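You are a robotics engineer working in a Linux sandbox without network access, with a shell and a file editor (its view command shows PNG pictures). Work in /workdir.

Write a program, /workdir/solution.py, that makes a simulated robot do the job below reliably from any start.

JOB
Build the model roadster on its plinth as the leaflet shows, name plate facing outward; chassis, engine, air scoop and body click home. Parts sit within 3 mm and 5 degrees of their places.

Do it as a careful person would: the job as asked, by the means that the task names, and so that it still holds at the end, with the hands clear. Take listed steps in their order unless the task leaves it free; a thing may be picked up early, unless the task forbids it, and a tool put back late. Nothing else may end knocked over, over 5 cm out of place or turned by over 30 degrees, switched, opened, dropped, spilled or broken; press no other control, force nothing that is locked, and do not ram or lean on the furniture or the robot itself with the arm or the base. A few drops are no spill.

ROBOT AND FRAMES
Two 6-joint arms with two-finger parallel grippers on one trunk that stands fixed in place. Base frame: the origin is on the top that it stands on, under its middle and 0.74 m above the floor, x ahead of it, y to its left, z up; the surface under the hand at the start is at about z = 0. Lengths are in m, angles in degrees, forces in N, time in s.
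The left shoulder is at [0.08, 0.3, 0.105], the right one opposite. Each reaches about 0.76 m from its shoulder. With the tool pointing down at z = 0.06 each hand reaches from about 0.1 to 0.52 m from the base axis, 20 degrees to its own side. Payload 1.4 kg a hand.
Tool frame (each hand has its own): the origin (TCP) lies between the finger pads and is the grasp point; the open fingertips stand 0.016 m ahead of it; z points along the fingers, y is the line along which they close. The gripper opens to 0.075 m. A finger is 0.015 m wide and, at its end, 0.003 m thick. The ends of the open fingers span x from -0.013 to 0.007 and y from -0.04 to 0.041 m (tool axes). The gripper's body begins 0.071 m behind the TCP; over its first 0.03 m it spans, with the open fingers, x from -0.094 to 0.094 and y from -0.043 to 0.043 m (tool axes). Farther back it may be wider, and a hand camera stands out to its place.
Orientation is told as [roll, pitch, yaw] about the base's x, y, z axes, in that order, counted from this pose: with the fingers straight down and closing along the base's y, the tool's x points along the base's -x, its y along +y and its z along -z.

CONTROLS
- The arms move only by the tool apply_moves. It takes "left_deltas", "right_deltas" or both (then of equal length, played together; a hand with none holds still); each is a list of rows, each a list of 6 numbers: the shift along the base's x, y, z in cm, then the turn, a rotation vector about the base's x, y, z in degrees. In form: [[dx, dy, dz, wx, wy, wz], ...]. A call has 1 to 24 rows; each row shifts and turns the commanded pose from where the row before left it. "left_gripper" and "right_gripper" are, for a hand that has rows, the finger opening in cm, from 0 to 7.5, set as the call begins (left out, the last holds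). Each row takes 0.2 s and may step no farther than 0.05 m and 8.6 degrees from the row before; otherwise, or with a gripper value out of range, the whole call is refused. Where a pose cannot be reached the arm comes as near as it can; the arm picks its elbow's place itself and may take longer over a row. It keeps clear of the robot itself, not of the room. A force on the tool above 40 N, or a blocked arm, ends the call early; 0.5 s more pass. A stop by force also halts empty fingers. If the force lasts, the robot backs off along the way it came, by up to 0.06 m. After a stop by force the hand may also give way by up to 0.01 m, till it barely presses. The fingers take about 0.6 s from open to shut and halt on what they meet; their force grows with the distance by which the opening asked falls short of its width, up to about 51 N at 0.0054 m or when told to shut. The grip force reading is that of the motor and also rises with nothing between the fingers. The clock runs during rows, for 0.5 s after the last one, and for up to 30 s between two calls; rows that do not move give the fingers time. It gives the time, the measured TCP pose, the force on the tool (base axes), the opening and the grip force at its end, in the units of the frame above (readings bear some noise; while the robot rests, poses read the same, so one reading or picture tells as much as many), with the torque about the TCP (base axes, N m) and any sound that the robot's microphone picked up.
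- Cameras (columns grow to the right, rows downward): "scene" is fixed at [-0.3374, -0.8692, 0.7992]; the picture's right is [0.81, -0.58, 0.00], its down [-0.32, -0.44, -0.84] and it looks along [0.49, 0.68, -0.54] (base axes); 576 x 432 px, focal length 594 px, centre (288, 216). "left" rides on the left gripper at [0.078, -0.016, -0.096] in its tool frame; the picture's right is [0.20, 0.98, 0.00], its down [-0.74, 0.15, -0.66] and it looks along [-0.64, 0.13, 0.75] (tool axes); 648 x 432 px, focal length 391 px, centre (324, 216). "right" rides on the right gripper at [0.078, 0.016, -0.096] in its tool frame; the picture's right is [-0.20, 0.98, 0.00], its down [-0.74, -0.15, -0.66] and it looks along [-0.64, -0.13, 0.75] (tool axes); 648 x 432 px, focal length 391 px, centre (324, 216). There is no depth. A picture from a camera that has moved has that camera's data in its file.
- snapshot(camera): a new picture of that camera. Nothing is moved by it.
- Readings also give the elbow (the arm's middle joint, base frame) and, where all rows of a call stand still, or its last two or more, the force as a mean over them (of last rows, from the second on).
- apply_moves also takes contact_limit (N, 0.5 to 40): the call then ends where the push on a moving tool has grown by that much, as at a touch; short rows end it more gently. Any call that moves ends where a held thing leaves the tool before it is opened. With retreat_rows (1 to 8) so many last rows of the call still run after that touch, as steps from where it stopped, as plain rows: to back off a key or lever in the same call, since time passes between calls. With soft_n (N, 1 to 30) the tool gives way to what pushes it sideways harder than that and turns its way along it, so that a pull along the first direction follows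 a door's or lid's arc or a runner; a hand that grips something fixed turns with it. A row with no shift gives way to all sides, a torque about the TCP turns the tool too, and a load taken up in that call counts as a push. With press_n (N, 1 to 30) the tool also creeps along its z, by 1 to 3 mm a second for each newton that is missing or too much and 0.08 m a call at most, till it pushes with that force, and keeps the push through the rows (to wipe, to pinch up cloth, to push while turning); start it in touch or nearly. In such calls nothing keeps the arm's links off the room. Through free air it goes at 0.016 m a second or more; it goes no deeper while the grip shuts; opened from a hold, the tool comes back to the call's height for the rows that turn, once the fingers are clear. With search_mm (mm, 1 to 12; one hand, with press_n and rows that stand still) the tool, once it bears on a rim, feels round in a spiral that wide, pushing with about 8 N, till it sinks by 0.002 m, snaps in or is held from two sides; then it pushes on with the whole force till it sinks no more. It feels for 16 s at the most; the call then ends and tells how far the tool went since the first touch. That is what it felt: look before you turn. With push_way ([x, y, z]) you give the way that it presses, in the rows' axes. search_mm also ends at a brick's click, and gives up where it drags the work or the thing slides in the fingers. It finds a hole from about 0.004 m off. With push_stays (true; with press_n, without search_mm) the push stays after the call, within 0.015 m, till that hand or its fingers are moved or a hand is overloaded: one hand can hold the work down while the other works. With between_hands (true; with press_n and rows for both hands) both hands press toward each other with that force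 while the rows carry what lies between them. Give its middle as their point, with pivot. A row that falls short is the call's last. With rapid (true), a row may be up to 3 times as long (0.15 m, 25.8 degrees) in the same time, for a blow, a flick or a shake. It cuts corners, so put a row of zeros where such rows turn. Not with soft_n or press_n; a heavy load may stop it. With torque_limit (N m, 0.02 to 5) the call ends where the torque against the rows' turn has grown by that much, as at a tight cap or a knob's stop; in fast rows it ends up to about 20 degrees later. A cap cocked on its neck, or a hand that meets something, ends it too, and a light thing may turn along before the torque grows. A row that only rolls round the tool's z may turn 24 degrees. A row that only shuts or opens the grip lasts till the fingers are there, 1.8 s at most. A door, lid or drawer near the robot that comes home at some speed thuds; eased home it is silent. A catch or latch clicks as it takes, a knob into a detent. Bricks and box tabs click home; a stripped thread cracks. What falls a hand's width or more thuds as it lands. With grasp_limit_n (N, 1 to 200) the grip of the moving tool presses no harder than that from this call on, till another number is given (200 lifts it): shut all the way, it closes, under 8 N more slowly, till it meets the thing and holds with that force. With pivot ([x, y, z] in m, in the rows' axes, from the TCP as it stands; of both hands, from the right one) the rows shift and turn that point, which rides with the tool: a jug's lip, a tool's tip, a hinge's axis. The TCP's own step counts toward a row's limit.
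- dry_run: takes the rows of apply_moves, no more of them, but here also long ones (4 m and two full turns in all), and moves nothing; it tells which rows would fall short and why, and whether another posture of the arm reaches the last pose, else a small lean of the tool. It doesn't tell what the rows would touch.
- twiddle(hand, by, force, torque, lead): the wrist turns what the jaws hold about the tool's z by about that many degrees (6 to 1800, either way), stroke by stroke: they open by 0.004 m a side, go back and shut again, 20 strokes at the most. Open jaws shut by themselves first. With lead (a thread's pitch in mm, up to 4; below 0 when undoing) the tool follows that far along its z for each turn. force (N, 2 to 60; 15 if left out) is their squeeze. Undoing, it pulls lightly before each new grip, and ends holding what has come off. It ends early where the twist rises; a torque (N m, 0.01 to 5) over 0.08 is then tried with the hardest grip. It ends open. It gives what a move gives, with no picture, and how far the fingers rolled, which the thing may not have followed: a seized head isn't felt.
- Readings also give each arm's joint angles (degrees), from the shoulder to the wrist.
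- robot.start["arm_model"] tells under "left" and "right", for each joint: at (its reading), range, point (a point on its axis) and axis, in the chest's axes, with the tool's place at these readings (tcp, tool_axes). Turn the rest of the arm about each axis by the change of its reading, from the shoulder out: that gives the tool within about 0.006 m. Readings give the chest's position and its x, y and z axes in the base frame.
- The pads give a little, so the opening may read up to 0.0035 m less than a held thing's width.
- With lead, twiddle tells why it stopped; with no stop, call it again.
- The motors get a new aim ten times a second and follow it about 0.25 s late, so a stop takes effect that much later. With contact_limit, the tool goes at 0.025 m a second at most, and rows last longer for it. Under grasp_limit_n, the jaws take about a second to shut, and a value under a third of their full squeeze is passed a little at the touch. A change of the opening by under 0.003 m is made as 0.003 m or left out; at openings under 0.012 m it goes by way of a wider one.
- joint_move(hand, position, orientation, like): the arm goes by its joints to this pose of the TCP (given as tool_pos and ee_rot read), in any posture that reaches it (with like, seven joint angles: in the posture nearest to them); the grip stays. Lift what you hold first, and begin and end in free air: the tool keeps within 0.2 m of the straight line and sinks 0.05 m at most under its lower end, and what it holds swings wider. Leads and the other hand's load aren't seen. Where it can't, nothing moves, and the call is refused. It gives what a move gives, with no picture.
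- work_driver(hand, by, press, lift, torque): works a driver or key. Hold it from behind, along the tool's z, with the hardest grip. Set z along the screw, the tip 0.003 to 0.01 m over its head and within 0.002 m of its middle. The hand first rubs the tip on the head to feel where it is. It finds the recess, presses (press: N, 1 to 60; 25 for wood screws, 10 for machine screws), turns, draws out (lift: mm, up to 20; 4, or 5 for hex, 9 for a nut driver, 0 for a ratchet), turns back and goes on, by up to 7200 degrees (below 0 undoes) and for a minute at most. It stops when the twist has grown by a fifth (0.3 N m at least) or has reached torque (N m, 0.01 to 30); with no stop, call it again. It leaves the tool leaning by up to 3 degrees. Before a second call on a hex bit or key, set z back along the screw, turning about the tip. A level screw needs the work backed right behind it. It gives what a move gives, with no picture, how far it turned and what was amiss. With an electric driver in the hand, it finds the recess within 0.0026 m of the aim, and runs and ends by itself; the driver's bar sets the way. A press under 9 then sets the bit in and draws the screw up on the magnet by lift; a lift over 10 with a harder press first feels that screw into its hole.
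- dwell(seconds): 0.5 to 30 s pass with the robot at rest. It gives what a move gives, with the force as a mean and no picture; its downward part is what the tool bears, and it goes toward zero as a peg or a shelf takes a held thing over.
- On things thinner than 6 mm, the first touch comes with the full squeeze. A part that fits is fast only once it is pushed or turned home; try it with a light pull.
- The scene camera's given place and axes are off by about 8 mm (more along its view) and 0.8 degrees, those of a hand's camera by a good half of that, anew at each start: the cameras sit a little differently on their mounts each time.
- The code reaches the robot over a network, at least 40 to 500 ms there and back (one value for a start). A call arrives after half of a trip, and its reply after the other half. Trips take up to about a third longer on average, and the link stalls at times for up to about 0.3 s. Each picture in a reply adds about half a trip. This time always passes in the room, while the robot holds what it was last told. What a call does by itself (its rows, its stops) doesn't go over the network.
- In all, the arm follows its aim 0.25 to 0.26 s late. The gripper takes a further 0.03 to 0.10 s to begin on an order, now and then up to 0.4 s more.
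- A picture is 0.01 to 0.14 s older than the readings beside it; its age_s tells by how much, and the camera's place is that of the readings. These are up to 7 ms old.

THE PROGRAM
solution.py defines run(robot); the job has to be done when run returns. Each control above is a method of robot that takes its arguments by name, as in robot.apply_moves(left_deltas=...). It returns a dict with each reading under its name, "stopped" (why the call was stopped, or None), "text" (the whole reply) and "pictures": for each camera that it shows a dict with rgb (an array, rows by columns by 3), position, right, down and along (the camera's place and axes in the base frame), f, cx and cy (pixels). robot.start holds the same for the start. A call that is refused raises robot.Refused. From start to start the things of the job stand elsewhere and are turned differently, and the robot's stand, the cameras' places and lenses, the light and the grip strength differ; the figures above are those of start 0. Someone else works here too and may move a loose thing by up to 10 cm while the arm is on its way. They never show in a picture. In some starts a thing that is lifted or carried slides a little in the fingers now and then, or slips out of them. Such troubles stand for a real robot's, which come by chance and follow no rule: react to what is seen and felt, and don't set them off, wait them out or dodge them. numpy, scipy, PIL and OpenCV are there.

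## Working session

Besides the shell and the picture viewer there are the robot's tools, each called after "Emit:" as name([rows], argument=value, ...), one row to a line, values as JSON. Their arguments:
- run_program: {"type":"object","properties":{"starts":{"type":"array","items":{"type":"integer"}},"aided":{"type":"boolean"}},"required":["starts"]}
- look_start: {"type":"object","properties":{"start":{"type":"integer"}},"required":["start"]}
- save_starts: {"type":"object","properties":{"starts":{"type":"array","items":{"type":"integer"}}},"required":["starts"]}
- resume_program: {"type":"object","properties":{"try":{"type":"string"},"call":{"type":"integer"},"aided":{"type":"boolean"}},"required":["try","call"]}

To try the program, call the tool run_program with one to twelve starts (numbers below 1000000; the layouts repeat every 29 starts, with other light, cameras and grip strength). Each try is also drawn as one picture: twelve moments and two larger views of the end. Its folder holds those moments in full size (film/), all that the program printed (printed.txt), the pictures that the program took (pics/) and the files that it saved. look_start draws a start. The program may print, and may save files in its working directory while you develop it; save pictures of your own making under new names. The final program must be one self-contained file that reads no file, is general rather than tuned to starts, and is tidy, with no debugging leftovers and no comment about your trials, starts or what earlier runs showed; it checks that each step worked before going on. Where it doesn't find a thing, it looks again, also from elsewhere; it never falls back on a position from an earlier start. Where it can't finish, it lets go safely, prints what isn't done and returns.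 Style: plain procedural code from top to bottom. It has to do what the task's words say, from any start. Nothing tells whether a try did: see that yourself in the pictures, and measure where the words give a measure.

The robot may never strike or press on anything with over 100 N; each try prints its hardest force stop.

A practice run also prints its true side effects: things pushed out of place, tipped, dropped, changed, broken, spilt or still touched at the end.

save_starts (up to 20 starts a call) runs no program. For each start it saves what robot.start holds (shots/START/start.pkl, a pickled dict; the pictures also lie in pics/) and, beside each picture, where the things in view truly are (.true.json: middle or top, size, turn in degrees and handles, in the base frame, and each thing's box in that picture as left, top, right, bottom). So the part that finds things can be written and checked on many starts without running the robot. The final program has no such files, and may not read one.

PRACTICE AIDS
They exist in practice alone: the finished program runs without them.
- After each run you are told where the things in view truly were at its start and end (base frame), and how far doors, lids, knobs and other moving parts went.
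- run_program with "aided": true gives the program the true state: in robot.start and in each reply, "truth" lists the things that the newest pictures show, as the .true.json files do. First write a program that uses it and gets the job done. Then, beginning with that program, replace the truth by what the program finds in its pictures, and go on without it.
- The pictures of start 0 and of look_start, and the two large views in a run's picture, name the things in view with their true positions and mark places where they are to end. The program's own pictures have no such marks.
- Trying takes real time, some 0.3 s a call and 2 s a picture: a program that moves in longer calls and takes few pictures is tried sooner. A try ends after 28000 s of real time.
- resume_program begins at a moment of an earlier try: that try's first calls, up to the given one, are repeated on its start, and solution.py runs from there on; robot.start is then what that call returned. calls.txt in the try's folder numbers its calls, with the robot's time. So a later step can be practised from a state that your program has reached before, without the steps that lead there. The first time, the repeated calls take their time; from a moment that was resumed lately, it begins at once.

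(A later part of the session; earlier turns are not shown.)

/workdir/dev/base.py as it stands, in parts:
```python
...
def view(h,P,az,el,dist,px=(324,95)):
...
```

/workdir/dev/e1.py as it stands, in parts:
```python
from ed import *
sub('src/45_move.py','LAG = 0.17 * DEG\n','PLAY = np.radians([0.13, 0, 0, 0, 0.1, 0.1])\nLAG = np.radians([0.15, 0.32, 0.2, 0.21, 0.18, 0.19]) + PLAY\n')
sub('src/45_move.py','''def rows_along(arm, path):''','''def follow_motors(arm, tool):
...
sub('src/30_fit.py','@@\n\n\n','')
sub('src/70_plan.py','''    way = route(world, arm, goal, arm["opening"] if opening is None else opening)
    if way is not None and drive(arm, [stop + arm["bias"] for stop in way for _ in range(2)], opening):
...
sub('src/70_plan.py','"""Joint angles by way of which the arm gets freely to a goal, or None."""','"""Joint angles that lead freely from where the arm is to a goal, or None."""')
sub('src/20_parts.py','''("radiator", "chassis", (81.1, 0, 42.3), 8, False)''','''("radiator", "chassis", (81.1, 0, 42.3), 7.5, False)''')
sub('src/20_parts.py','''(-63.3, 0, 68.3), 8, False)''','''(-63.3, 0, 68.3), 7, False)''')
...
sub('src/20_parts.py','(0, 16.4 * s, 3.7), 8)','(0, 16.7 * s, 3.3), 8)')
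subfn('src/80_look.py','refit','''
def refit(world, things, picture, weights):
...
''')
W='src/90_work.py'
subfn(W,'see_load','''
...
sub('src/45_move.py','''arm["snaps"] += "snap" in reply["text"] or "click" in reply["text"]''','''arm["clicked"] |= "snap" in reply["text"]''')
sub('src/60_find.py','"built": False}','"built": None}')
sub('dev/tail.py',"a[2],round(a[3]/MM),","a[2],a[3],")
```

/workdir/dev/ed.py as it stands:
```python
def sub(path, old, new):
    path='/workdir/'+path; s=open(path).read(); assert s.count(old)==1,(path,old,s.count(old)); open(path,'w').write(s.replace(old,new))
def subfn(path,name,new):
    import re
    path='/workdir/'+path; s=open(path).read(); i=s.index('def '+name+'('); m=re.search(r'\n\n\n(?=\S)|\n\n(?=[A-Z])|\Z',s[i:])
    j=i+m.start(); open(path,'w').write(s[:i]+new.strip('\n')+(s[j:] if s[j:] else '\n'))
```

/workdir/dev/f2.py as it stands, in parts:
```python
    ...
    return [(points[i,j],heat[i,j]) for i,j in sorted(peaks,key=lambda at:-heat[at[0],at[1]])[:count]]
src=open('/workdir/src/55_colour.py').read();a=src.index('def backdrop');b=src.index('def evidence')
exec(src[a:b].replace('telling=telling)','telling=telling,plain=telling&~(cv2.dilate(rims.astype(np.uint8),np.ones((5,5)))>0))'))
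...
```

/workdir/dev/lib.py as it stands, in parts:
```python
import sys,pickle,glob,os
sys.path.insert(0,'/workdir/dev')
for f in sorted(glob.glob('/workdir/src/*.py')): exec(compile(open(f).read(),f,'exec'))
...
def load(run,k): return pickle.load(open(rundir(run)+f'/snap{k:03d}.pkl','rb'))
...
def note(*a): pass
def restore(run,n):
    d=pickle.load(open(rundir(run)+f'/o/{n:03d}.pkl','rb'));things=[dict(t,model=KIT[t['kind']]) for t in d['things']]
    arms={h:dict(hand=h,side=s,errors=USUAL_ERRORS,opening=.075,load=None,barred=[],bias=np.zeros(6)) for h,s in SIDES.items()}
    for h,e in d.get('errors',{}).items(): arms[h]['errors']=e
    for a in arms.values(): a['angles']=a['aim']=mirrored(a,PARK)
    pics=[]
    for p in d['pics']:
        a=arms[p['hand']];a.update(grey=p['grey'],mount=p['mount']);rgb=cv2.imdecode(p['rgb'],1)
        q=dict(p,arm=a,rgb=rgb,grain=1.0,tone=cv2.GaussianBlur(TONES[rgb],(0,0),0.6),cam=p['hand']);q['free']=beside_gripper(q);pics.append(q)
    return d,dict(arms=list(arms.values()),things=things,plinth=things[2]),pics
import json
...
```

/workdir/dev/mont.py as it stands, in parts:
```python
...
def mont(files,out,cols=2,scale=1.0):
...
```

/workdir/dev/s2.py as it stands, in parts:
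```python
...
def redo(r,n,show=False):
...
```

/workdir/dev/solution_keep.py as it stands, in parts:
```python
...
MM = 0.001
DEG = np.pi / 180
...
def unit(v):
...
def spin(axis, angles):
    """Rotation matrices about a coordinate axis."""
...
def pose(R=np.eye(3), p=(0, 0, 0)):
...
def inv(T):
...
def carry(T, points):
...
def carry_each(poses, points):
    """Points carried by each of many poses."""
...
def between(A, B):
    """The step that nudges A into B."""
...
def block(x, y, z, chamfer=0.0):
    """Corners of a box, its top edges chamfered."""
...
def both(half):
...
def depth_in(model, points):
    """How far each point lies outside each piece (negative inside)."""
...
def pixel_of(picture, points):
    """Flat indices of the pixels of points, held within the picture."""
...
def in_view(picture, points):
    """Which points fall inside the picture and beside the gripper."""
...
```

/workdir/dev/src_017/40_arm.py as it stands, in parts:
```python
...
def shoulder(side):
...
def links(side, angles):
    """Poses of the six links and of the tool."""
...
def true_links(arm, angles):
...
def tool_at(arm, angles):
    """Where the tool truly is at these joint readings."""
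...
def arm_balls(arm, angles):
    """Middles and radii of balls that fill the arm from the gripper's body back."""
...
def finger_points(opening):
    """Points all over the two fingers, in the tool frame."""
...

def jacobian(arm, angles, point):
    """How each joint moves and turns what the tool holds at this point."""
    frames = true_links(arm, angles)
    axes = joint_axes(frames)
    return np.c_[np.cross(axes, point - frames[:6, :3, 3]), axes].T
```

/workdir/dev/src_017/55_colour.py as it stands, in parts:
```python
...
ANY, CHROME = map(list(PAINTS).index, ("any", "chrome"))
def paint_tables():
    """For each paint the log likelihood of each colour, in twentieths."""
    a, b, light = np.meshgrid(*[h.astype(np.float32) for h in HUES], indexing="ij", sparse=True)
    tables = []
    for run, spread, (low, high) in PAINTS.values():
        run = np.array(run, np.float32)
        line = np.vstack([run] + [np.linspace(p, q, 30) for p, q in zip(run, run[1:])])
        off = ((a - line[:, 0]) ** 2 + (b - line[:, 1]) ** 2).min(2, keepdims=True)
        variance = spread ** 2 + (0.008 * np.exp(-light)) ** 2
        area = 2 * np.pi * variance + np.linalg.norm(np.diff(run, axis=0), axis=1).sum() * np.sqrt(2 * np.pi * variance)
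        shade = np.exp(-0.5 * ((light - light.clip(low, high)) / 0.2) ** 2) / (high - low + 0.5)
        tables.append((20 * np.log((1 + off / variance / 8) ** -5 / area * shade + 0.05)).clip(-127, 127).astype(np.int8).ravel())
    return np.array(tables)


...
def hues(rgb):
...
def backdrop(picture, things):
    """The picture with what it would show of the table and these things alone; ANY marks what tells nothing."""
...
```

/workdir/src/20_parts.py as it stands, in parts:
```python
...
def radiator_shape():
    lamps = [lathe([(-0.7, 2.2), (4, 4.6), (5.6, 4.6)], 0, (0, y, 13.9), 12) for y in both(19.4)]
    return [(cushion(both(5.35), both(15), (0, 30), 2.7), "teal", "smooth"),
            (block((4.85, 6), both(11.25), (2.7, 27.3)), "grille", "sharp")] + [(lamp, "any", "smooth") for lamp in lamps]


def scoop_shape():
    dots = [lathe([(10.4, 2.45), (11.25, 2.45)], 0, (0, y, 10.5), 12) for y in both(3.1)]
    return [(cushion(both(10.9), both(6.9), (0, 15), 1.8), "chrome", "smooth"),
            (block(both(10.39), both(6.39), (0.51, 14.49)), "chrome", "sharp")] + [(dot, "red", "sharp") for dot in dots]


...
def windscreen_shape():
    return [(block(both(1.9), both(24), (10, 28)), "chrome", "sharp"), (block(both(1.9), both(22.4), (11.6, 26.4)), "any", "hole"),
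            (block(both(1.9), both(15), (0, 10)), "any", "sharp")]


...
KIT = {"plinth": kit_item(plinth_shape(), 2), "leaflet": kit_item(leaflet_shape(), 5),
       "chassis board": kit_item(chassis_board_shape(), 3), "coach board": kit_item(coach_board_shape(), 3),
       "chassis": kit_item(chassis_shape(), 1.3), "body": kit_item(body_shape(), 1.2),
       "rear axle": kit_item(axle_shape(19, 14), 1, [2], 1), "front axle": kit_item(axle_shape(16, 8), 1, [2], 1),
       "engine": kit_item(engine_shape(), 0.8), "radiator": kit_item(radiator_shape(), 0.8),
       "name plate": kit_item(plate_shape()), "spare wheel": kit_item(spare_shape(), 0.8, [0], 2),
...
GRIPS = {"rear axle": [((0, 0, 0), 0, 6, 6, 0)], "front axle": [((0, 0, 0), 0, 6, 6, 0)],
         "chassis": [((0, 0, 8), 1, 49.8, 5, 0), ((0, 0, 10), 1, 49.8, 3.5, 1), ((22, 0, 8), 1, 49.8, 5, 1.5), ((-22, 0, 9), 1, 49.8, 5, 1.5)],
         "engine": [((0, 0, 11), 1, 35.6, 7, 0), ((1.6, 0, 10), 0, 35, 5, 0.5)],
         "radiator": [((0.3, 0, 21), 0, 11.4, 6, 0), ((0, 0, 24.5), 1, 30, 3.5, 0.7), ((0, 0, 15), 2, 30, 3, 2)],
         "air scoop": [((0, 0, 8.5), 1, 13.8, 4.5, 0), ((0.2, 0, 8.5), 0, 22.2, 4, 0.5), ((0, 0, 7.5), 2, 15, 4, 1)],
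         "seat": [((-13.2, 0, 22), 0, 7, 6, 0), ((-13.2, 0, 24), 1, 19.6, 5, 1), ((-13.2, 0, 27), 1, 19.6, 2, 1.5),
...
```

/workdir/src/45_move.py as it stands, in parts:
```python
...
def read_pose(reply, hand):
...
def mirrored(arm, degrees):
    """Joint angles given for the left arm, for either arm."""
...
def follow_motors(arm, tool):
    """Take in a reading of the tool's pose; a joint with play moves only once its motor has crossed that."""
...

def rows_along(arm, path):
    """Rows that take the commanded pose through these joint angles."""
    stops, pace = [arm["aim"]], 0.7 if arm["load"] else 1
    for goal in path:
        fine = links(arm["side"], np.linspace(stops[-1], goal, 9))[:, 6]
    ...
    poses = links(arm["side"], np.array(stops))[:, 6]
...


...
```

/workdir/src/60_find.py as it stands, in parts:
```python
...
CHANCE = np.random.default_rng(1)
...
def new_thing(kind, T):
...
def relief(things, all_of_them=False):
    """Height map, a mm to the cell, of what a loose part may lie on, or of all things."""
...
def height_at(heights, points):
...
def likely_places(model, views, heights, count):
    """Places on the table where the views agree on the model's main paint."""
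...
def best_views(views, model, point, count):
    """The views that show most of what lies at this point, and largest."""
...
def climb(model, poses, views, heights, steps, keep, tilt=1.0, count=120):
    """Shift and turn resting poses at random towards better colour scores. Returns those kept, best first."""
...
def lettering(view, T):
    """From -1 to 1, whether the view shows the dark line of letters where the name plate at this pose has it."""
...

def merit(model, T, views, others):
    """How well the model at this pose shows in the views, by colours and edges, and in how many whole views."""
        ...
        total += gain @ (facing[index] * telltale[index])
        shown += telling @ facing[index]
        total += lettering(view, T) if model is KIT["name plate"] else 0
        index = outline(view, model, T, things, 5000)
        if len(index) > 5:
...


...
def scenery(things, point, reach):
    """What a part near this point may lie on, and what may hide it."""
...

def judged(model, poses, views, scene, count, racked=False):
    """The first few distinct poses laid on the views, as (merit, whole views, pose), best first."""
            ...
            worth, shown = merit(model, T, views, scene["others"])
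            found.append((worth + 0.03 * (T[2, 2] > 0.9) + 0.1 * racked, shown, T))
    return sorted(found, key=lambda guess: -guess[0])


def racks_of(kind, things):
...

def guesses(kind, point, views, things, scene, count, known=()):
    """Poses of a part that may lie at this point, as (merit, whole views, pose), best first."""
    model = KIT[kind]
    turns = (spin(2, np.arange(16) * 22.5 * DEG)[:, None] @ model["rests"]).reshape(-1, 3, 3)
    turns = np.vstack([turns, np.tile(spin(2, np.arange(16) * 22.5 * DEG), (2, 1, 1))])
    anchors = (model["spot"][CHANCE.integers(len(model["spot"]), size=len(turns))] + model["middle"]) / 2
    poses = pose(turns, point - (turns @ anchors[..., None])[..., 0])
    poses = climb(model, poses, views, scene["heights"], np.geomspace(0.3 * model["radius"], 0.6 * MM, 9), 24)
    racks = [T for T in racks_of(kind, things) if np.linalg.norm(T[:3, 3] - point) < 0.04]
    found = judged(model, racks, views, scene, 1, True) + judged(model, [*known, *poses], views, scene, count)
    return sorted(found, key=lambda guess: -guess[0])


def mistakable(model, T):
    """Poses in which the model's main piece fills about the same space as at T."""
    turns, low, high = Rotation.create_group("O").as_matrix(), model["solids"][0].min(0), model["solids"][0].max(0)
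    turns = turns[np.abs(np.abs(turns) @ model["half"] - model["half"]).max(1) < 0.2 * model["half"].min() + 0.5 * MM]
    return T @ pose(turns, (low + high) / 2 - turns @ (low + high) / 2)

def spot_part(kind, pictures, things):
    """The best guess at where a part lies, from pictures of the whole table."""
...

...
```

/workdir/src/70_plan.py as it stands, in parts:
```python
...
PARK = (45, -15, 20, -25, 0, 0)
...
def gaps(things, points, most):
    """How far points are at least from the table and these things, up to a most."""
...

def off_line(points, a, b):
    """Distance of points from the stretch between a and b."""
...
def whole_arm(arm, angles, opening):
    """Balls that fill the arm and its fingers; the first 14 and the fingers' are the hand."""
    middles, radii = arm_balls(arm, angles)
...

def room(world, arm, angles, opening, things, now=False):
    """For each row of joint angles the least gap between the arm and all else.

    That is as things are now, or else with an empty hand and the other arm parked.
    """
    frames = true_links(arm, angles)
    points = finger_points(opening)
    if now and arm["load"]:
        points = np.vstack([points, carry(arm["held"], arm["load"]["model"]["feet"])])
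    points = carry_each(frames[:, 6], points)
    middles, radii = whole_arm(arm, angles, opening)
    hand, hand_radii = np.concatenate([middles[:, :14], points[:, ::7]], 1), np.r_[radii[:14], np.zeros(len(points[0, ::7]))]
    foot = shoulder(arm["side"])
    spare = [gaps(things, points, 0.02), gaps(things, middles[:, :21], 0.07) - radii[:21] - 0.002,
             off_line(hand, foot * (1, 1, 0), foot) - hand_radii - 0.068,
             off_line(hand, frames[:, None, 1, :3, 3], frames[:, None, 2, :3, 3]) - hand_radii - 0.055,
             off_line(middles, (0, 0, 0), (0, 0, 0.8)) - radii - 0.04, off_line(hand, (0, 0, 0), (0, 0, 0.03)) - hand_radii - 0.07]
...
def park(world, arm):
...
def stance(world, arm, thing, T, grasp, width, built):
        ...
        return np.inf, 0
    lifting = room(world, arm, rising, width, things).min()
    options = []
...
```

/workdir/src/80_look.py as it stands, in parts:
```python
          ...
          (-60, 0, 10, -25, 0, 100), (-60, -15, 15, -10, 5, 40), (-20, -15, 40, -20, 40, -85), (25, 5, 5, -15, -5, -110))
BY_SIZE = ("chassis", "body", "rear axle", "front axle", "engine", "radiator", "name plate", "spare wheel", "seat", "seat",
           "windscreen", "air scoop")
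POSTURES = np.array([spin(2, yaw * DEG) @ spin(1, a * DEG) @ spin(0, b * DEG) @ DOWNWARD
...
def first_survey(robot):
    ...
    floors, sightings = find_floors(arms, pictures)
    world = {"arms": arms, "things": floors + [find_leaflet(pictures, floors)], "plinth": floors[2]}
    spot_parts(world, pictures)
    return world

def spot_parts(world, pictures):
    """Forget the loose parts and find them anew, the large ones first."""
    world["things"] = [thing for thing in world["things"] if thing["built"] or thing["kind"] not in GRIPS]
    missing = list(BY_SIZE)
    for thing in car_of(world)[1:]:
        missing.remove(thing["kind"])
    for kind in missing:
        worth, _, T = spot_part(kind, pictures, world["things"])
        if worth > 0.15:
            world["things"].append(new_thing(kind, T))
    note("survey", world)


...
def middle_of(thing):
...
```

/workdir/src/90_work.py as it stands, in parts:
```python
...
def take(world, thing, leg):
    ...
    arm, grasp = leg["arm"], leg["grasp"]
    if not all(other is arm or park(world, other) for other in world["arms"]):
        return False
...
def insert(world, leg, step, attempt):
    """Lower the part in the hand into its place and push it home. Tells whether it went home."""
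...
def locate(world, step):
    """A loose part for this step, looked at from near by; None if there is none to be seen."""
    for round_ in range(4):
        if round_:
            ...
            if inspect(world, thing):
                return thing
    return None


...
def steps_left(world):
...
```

```bash
cd /workdir/dev; rm -rf src_022; cp -r ../src src_022; cat > /tmp/e.py <<'E'
import sys;sys.path.insert(0,'/workdir/dev')
from ed import *
# --- self collision
subfn('src/45_move.py','rows_along','''
def stops_along(arm, path):
    """Joint angles, a row apart, that take the commanded pose through these."""
    stops, pace = [arm["aim"]], 0.7 if arm["load"] else 1
    for goal in path:
        fine = links(arm["side"], np.linspace(stops[-1], goal, 9))[:, 6]
        count = 8 * max(max(d / 0.04, a / (7.5 * DEG)) for d, a in map(apart, fine, fine[1:])) / pace
        stops += list(np.linspace(stops[-1], goal, int(count) + 2)[1:])
    return np.array(stops)
''')
subfn('src/45_move.py','drive','''
def drive(arm, path, opening=None):
    """Command the arm through joint angles. Tells whether it ran to their end."""
    hand, stops = arm["hand"], stops_along(arm, path)
    grip = {} if opening is None else {hand + "_gripper": float(np.clip(opening * 100, 0, 7.5))}
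    for some in (stops[first:first + 25] for first in range(0, len(stops) - 1, 24)):
        poses = links(arm["side"], some)[:, 6]
        rows = {hand + "_deltas": [(between(A, B) / np.repeat([0.01, DEG], 3)).tolist() for A, B in zip(poses, poses[1:])]}
        if own_room(arm, some, 0.075).min() < 0.03 and "short" in arm["robot"].dry_run(**rows)["text"]:
            arm["barred"].append(path[-1])
            return False
        reply = arm["robot"].apply_moves(**rows, **grip)
        follow_motors(arm, read_pose(reply, hand))
        arm["aim"], arm["opening"] = some[-1], reply[hand + "_opening"]
        arm["clicked"] |= "snap" in reply["text"]
        if reply["stopped"] or "short" in reply["text"]:
            arm["aim"], arm["bias"] = arm["angles"], np.zeros(6)
            return False
    return True
''')
s=open('/workdir/src/70_plan.py').read();a=s.index('def off_line');b=s.index('def room(')
moved=s[a:b];open('/workdir/src/70_plan.py','w').write(s[:a]+s[b:])
moved=moved.replace("""Balls that fill the arm and its fingers; the first 14 and the fingers' are the hand.""","Balls that fill the arm and its fingers.")
sub('src/40_arm.py','def jacobian(',moved+'''def own_room(arm, angles, opening):
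    """For each row of joint angles the gap between the hand and the robot's own upper arm, feet and mast."""
    middles, radii = whole_arm(arm, angles, opening)
    hand, hand_radii = np.delete(middles, slice(14, 22), 1), np.delete(radii, slice(14, 22))
    upper, foot = true_links(arm, angles)[:, None, 1:3, :3, 3], shoulder(arm["side"])
    spare = np.min([off_line(hand, foot * (1, 1, 0), foot) - 0.068, off_line(hand, upper[..., 0, :], upper[..., 1, :]) - 0.055,
                    off_line(np.abs(hand), (0.06, 0.2, 0), (0.06, 0.4, 0)) - 0.055, off_line(hand, (0, 0, 0), (0, 0, 0.03)) - 0.07], 0)
    return np.minimum((spare - hand_radii).min(1), (off_line(middles, (0, 0, 0), (0, 0, 0.8)) - radii - 0.043).min(1))


def jacobian(''')
subfn('src/70_plan.py','room','''
def room(world, arm, angles, opening, things, now=False):
    """For each row of joint angles the least gap between the arm and all else.

    That is as things are now, or else with an empty hand and the other arm parked.
    """
    points = finger_points(opening)
    if now and arm["load"]:
        points = np.vstack([points, carry(arm["held"], arm["load"]["model"]["feet"])])
    middles, radii = whole_arm(arm, angles, opening)
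    other = other_arm(world, arm)
    theirs, their_radii = whole_arm(other, other["angles"] if now else mirrored(other, PARK), other["opening"])
    spare = [gaps(things, carry_each(tool_at(arm, angles), points), 0.02), gaps(things, middles[:, :21], 0.07) - radii[:21] - 0.002,
             (cdist(middles.reshape(-1, 3), theirs) - their_radii).min(1).reshape(len(angles), -1) - radii - 0.025]
    return np.min([gap.min(1) for gap in spare] + [own_room(arm, angles, opening)], 0)
''')
sub('src/70_plan.py','def room(','''def other_arm(world, arm):
    return next(other for other in world["arms"] if other is not arm)


def room(''')
sub('src/70_plan.py','''    lifting = room(world''','''    cost += (max(0.025 - own_room(arm, coming, 0.075).min(), 0) / 0.012) ** 2
    lifting = room(world''')
sub('src/90_work.py','if not all(other is arm or park(world, other) for other in world["arms"]):','if not park(world, other_arm(world, arm)):')
# --- finding
sub('src/55_colour.py','''    return np.array(tables)
''','''    tables[CHROME] = np.maximum(tables[CHROME], tables[0])
    return np.array(tables)
''')
sub('src/55_colour.py','For each paint the log likelihood of each colour, in twentieths.','For each paint the log likelihood of each colour, in twentieths. Chrome may look just like the table.')
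sub('src/20_parts.py','(block(both(1.9), both(15), (0, 10)), "any", "sharp")','(block(both(1.9), both(15), (0, 10)), "chrome", "sharp")')
sub('src/20_parts.py','"engine": [((0, 0, 11), 1, 35.6, 7, 0), ((1.6, 0, 10), 0, 35, 5, 0.5)]','"engine": [((0, 0, 12), 1, 35.6, 5.5, 0), ((1.6, 0, 10), 0, 35, 4, 0.5)]')
sub('src/20_parts.py','((0, 0, 8.5), 1, 13.8, 4.5, 0), ((0.2, 0, 8.5), 0, 22.2, 4, 0.5)','((0, 0, 9), 1, 13.8, 3.7, 0), ((0.2, 0, 9), 0, 22.2, 3.7, 0.5)')
sub('src/60_find.py','def merit(','''def red_dots(view, T):
    """From -1 to 1, whether the view shows the two red dots where the air scoop at this pose has them."""
    patch = [(0, 0, 0), (0, 1, 0), (0, -1, 0), (0, 0, 1), (0, 0, -1)]
    points = carry(T, (np.array([(11.2, y, z) for z in (10.5, 4.2) for y in both(3.1)])[:, None] + patch) * MM)
    facing = unit(view["pose"][:3, 3] - T[:3, 3]) @ T[:3, 0]
    if facing < 0.2 or not in_view(view, points).all():
        return 0.0
    redness = hues(view["rgb"].reshape(-1, 3)[pixel_of(view, points)])[..., 0].mean(1)
    return 2 * facing * np.clip((redness[:2].min() - redness[2:].max() - 0.04) / 0.2, -1, 1)


def merit(''')
sub('src/60_find.py','''        shown += telling @ facing[index]
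        total += lettering(view, T) if model is KIT["name plate"] else 0
''','''        shown += (0.5 + 0.5 * telling) @ facing[index]
        total += lettering(view, T) if model is KIT["name plate"] else red_dots(view, T) if model is KIT["air scoop"] else 0
''')
sub('src/60_find.py','def judged(','''def inside(things, point):
    """Whether a point lies within any of these things."""
    depths = [(depth_in(model, carry(inv(T), [point]))[0], model["hole"]) for model, T in things]
    return any(depth[~hole].min() < -MM and depth[hole].min(initial=1) > 0 for depth, hole in depths)


def judged(''')
sub('src/60_find.py','''            found.append((worth + 0.03 * (T[2, 2] > 0.9) + 0.1 * racked, shown, T))
''','''            clash = inside(scene["others"], carry(T, model["middle"]))
            found.append((worth + 0.03 * (T[2, 2] > 0.9) + 0.1 * racked - clash, shown, T))
''')
subfn('src/60_find.py','guesses','''
def guesses(kind, point, views, things, scene, count, known=()):
    """Poses of a part that may lie at this point, as (merit, whole views, pose), best first."""
    model = KIT[kind]
    turns = (spin(2, np.arange(16) * 22.5 * DEG)[:, None] @ model["rests"]).reshape(-1, 3, 3)
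    turns = np.vstack([turns, np.tile(spin(2, np.arange(16) * 22.5 * DEG), (2, 1, 1))])
    anchors = (model["spot"][CHANCE.integers(len(model["spot"]), size=len(turns))] + model["middle"]) / 2
    begins = pose(turns, point - (turns @ anchors[..., None])[..., 0])
    racks = [T for T in racks_of(kind, things) if np.linalg.norm(T[:3, 3] - point) < 0.04]
    found = judged(model, racks, views, scene, 1, True) + judged(model, known, views, scene, 1)
    ring = point + spin(2, np.arange(16) * 22.5 * DEG)[:, 0] * model["radius"] * np.resize((0.2, 0.6), (16, 1))
    propped = (height_at(scene["clutter"], ring) - height_at(scene["heights"], ring)).max() > 0.004
    for heights in [scene["heights"]] + [scene["clutter"]] * int(propped):
        poses = climb(model, begins, views, heights, np.geomspace(0.3 * model["radius"], 0.6 * MM, 9), 24)
        found += judged(model, poses, views, scene, count)
    return sorted(found, key=lambda guess: -guess[0])
''')
subfn('src/60_find.py','spot_part','''
def spot_part(kind, pictures, things, in_vain):
    """The best guess at where a part lies, from pictures of the whole table, with its merit.

    A place counts the less, the more often it was looked at in vain.
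    """
    model, heights = KIT[kind], relief(things)
    views = [backdrop(picture, things) for picture in pictures]
    found = [(-9.0, None)]
    for point in likely_places(model, views, heights, 3 + len(in_vain)) + [T[:3, 3] for T in racks_of(kind, things)]:
        chosen, scene = best_views(views, model, point, 4), scenery(things, point, model["radius"])
        if chosen:
            options = guesses(kind, point, chosen, things, scene, 3)
            options += judged(model, mistakable(model, options[0][2])[1:], chosen, scene, 7 * (kind == "air scoop"))
            found += [(worth - 0.3 * sum(np.linalg.norm(carry(T, model["middle"]) - place) < 0.025 for place in in_vain), T)
                      for worth, _, T in options]
    return max(found, key=lambda guess: guess[0])
''')
subfn('src/80_look.py','spot_parts','''
def spot_parts(world, pictures):
    """Forget the loose parts and find them anew, the large ones first. For the part wanted next any guess is taken."""
    world["things"] = [thing for thing in world["things"] if thing["built"] or thing["kind"] not in GRIPS]
    left = [step[0] for step in steps_left(world)]
    for kind in sorted(left, key=BY_SIZE.index):
        wanted = kind == left[0] and all(thing["built"] or thing["kind"] != kind for thing in world["things"])
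        worth, T = spot_part(kind, pictures, world["things"], world["in_vain"] if wanted else [])
        if worth > (-0.5 if wanted else 0.15):
            world["things"].append(new_thing(kind, T))
    note("survey", world)
''')
sub('src/80_look.py','"plinth": floors[2]}','"plinth": floors[2], "in_vain": []}')
sub('src/80_look.py','"spare wheel", "seat", "seat",\n           "windscreen"','"spare wheel", "seat", "windscreen"')
sub('src/90_work.py','''                return thing
    return None
''','''                world["in_vain"] = []
                return thing
            world["in_vain"].append(middle_of(thing))
    return None
''')
sub('src/90_work.py','for round_ in range(4):','for round_ in range(5):')
E
python /tmp/e.py; sed -i "s/return d,dict(arms=list(arms.values()),things=things,plinth=things\[2\]),pics/return d,dict(arms=list(arms.values()),things=things,plinth=things[2],in_vain=[]),pics/" lib.py; python -c "
from lib import *
print(mistakable(KIT['air scoop'],np.eye(4))[:,:3,:3].round()[:3])
arm=dict(side=1,errors=np.zeros(24));print(len(arm_balls(arm,np.zeros((1,6)))[1]))
Q,Y=pickle.load(open('body.pkl','rb'));g=own_room(arm,Q,.075)*1000;B=[-100,-20,-10,0,10,20,30,40,50,60,500];print(np.histogram(g[Y==0],B)[0],np.histogram(g[Y==1],B)[0])"; python s2.py air 022_start1 022_start2 022_start4 022_start9 022_start12; python -c "
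from s2 import *
for r,n in(('022_start2',49),('022_start2',50),('022_start2',54),('022_start12',44),('022_start12',48),('022_start12',49),('022_start9',133),('022_start9',136),('022_start9',141),('022_start18',71),('022_start18',70)): redo(r,n)"
```

```text
[[[ 1.  0.  0.]
  [ 0. -1.  0.]
  [ 0.  0. -1.]]

 [[-1.  0.  0.]
  [ 0.  1.  0.]
  [ 0.  0. -1.]]

 [[-1.  0.  0.]
  [ 0. -1.  0.]
  [ 0.  0.  1.]]]
22
[   78   110   211   302   357   457   580   674   853 12366] [81 66 27  5  0  0  0  0  0  0]
022_start1 46 air scoop 3 [337. 371.  13.] 57 [-0.02  0.01  1.  ] 1.33 [(0.91, 178), (0.89, 179)] 0.6s
022_start1 47 air scoop 5 [337. 371.  14.] 57 [-0.01  0.04  1.  ] 1.51 [(0.84, 179), (0.75, 178)] 1.0s
022_start2 42 air scoop 3 [385. 365.  15.] 40 [ 0. -0.  1.] 1.0 [(0.56, 89), (0.55, 178)] 0.5s
022_start2 43 air scoop 5 [385. 364.  15.] 42 [0. 0. 1.] 0.88 [(0.58, 89), (0.57, 89)] 0.9s
022_start4 50 air scoop 3 [464. 359.  14.] 13 [0. 1. 0.] 0.96 [(0.96, 89), (0.94, 179)] 0.5s
022_start4 51 air scoop 5 [463. 359.  14.] 13 [-0. -0.  1.] 1.1 [(0.87, 89), (0.85, 89)] 0.8s
022_start9 42 air scoop 3 [293. 164.  14.] 142 [0. 0. 1.] 1.64 [(0.86, 179), (0.85, 179)] 0.6s
022_start12 42 air scoop 3 [472. 172. 273.] 0 [0. 0. 1.] 0.03 [(0.03, 180), (0.0, 180)] 0.4s
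022_start12 43 air scoop 5 [460. 165. 273.] 0 [0. 0. 1.] 0.03 [(0.03, 180), (0.0, 180)] 0.6s
022_start2 49 air scoop 3 [385. 364.  14.] 41 [ 0. -0.  1.] 1.13 [(0.62, 90), (0.62, 179)] 0.6s
022_start2 50 air scoop 5 [385. 364.  14.] 41 [0. 0. 1.] 0.89 [(0.61, 89), (0.61, 90)] 0.9s
022_start2 54 air scoop 3 [403. 308.  14.] -1 [-0.  1.  0.] 1.0 [(0.99, 179), (0.86, 179)] 0.7s
022_start12 44 air scoop 3 [453. 252.   8.] 86 [ 0.  1. -0.] 1.08 [(0.3, 35), (0.29, 179)] 0.7s
022_start12 48 air scoop 3 [ 190. -129.    8.] 74 [-0.  1. -0.] 1.13 [(0.19, 179), (0.15, 179)] 0.6s
022_start12 49 air scoop 5 [ 190. -129.    8.] 74 [-0.  1. -0.] 0.85 [(0.1, 179), (0.05, 179)] 1.0s
022_start9 133 windscree 3 [ 471. -257.   10.] -95 [ 1.   -0.03 -0.02] 0.69 [(0.24, 176), (0.21, 179)] 0.5s
022_start9 136 windscree 5 [ 471. -252.   15.] -44 [ 1.    0.   -0.06] 1.14 [(0.6, 179), (0.23, 175)] 1.2s
022_start9 141 windscree 3 [393. -13.  81.] -135 [ 1.   -0.01 -0.01] 0.49 [(0.42, 178), (0.32, 77)] 0.8s
022_start18 71 radiator 5 [503. 265.   5.] 14 [ 1.    0.   -0.01] 0.66 [(0.55, 179), (0.4, 90)] 0.9s
022_start18 70 radiator 3 [502. 265.   5.] -12 [ 1.   -0.01 -0.04] 0.49 [(0.46, 86), (0.41, 94)] 0.8s
```

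```bash
cd /workdir/dev; python - <<'E'
from ed import *
sub('src/60_find.py','mistakable(model, options[0][2])[1:], chosen, scene, 7 *','mistakable(model, options[0][2]), chosen, scene, 8 *')
sub('src/20_parts.py','''            (block(both(10.39), both(6.39), (0.51, 14.49)), "chrome", "sharp")] +''','''            (block(both(10.39), both(6.39), (0.51, 14.49)), "chrome", "sharp"),
            (block(both(6.3), both(3.3), (0, 5.5)), "any", "hole")] +''')
sub('src/20_parts.py','''            (block((4.85, 6), both(11.25), (2.7, 27.3)), "grille", "sharp")] +''','''            (block((4.85, 6), both(11.25), (2.7, 27.3)), "grille", "sharp"),
            (block(both(2.4), both(9.2), (0, 8)), "any", "hole")] +''')
E
python - <<'E'
from s2 import *
ims=[]
for r,n in(('022_start12',49),('022_start2',55),('022_start18',71),('022_start4',51)):
    ims+=redo(r,n,True)
mont(ims,'/tmp/m.png',5)
for r,n in(('022_start4',50),('022_start2',54),('022_start18',70)): redo(r,n)
E
```

```text
022_start12 49 air scoop 5 [ 190. -128.    7.] 74 [-0.  1.  0.] 0.96 [(0.16, 179), (0.15, 179)] 1.0s
022_start2 55 air scoop 5 [403. 308.  14.] -1 [0. 0. 1.] 1.22 [(0.78, 179), (0.74, 89)] 1.0s
022_start18 71 radiator 5 [513. 250.   6.] 119 [ 0.99 -0.13  0.02] 0.33 [(0.31, 63), (0.24, 70)] 1.0s
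022_start4 51 air scoop 5 [463. 359.  14.] 13 [-0. -0.  1.] 1.19 [(0.9, 89), (0.89, 89)] 0.8s
022_start4 50 air scoop 3 [463. 359.  14.] 12 [0. 0. 1.] 1.06 [(1.0, 90), (1.0, 89)] 0.6s
022_start2 54 air scoop 3 [403. 308.  14.] 0 [-0. -1. -0.] 1.06 [(1.04, 179), (0.93, 179)] 0.7s
022_start18 70 radiator 3 [503. 266.   6.] 24 [ 1.  0. -0.] 0.84 [(0.66, 179), (0.51, 179)] 0.7s
```

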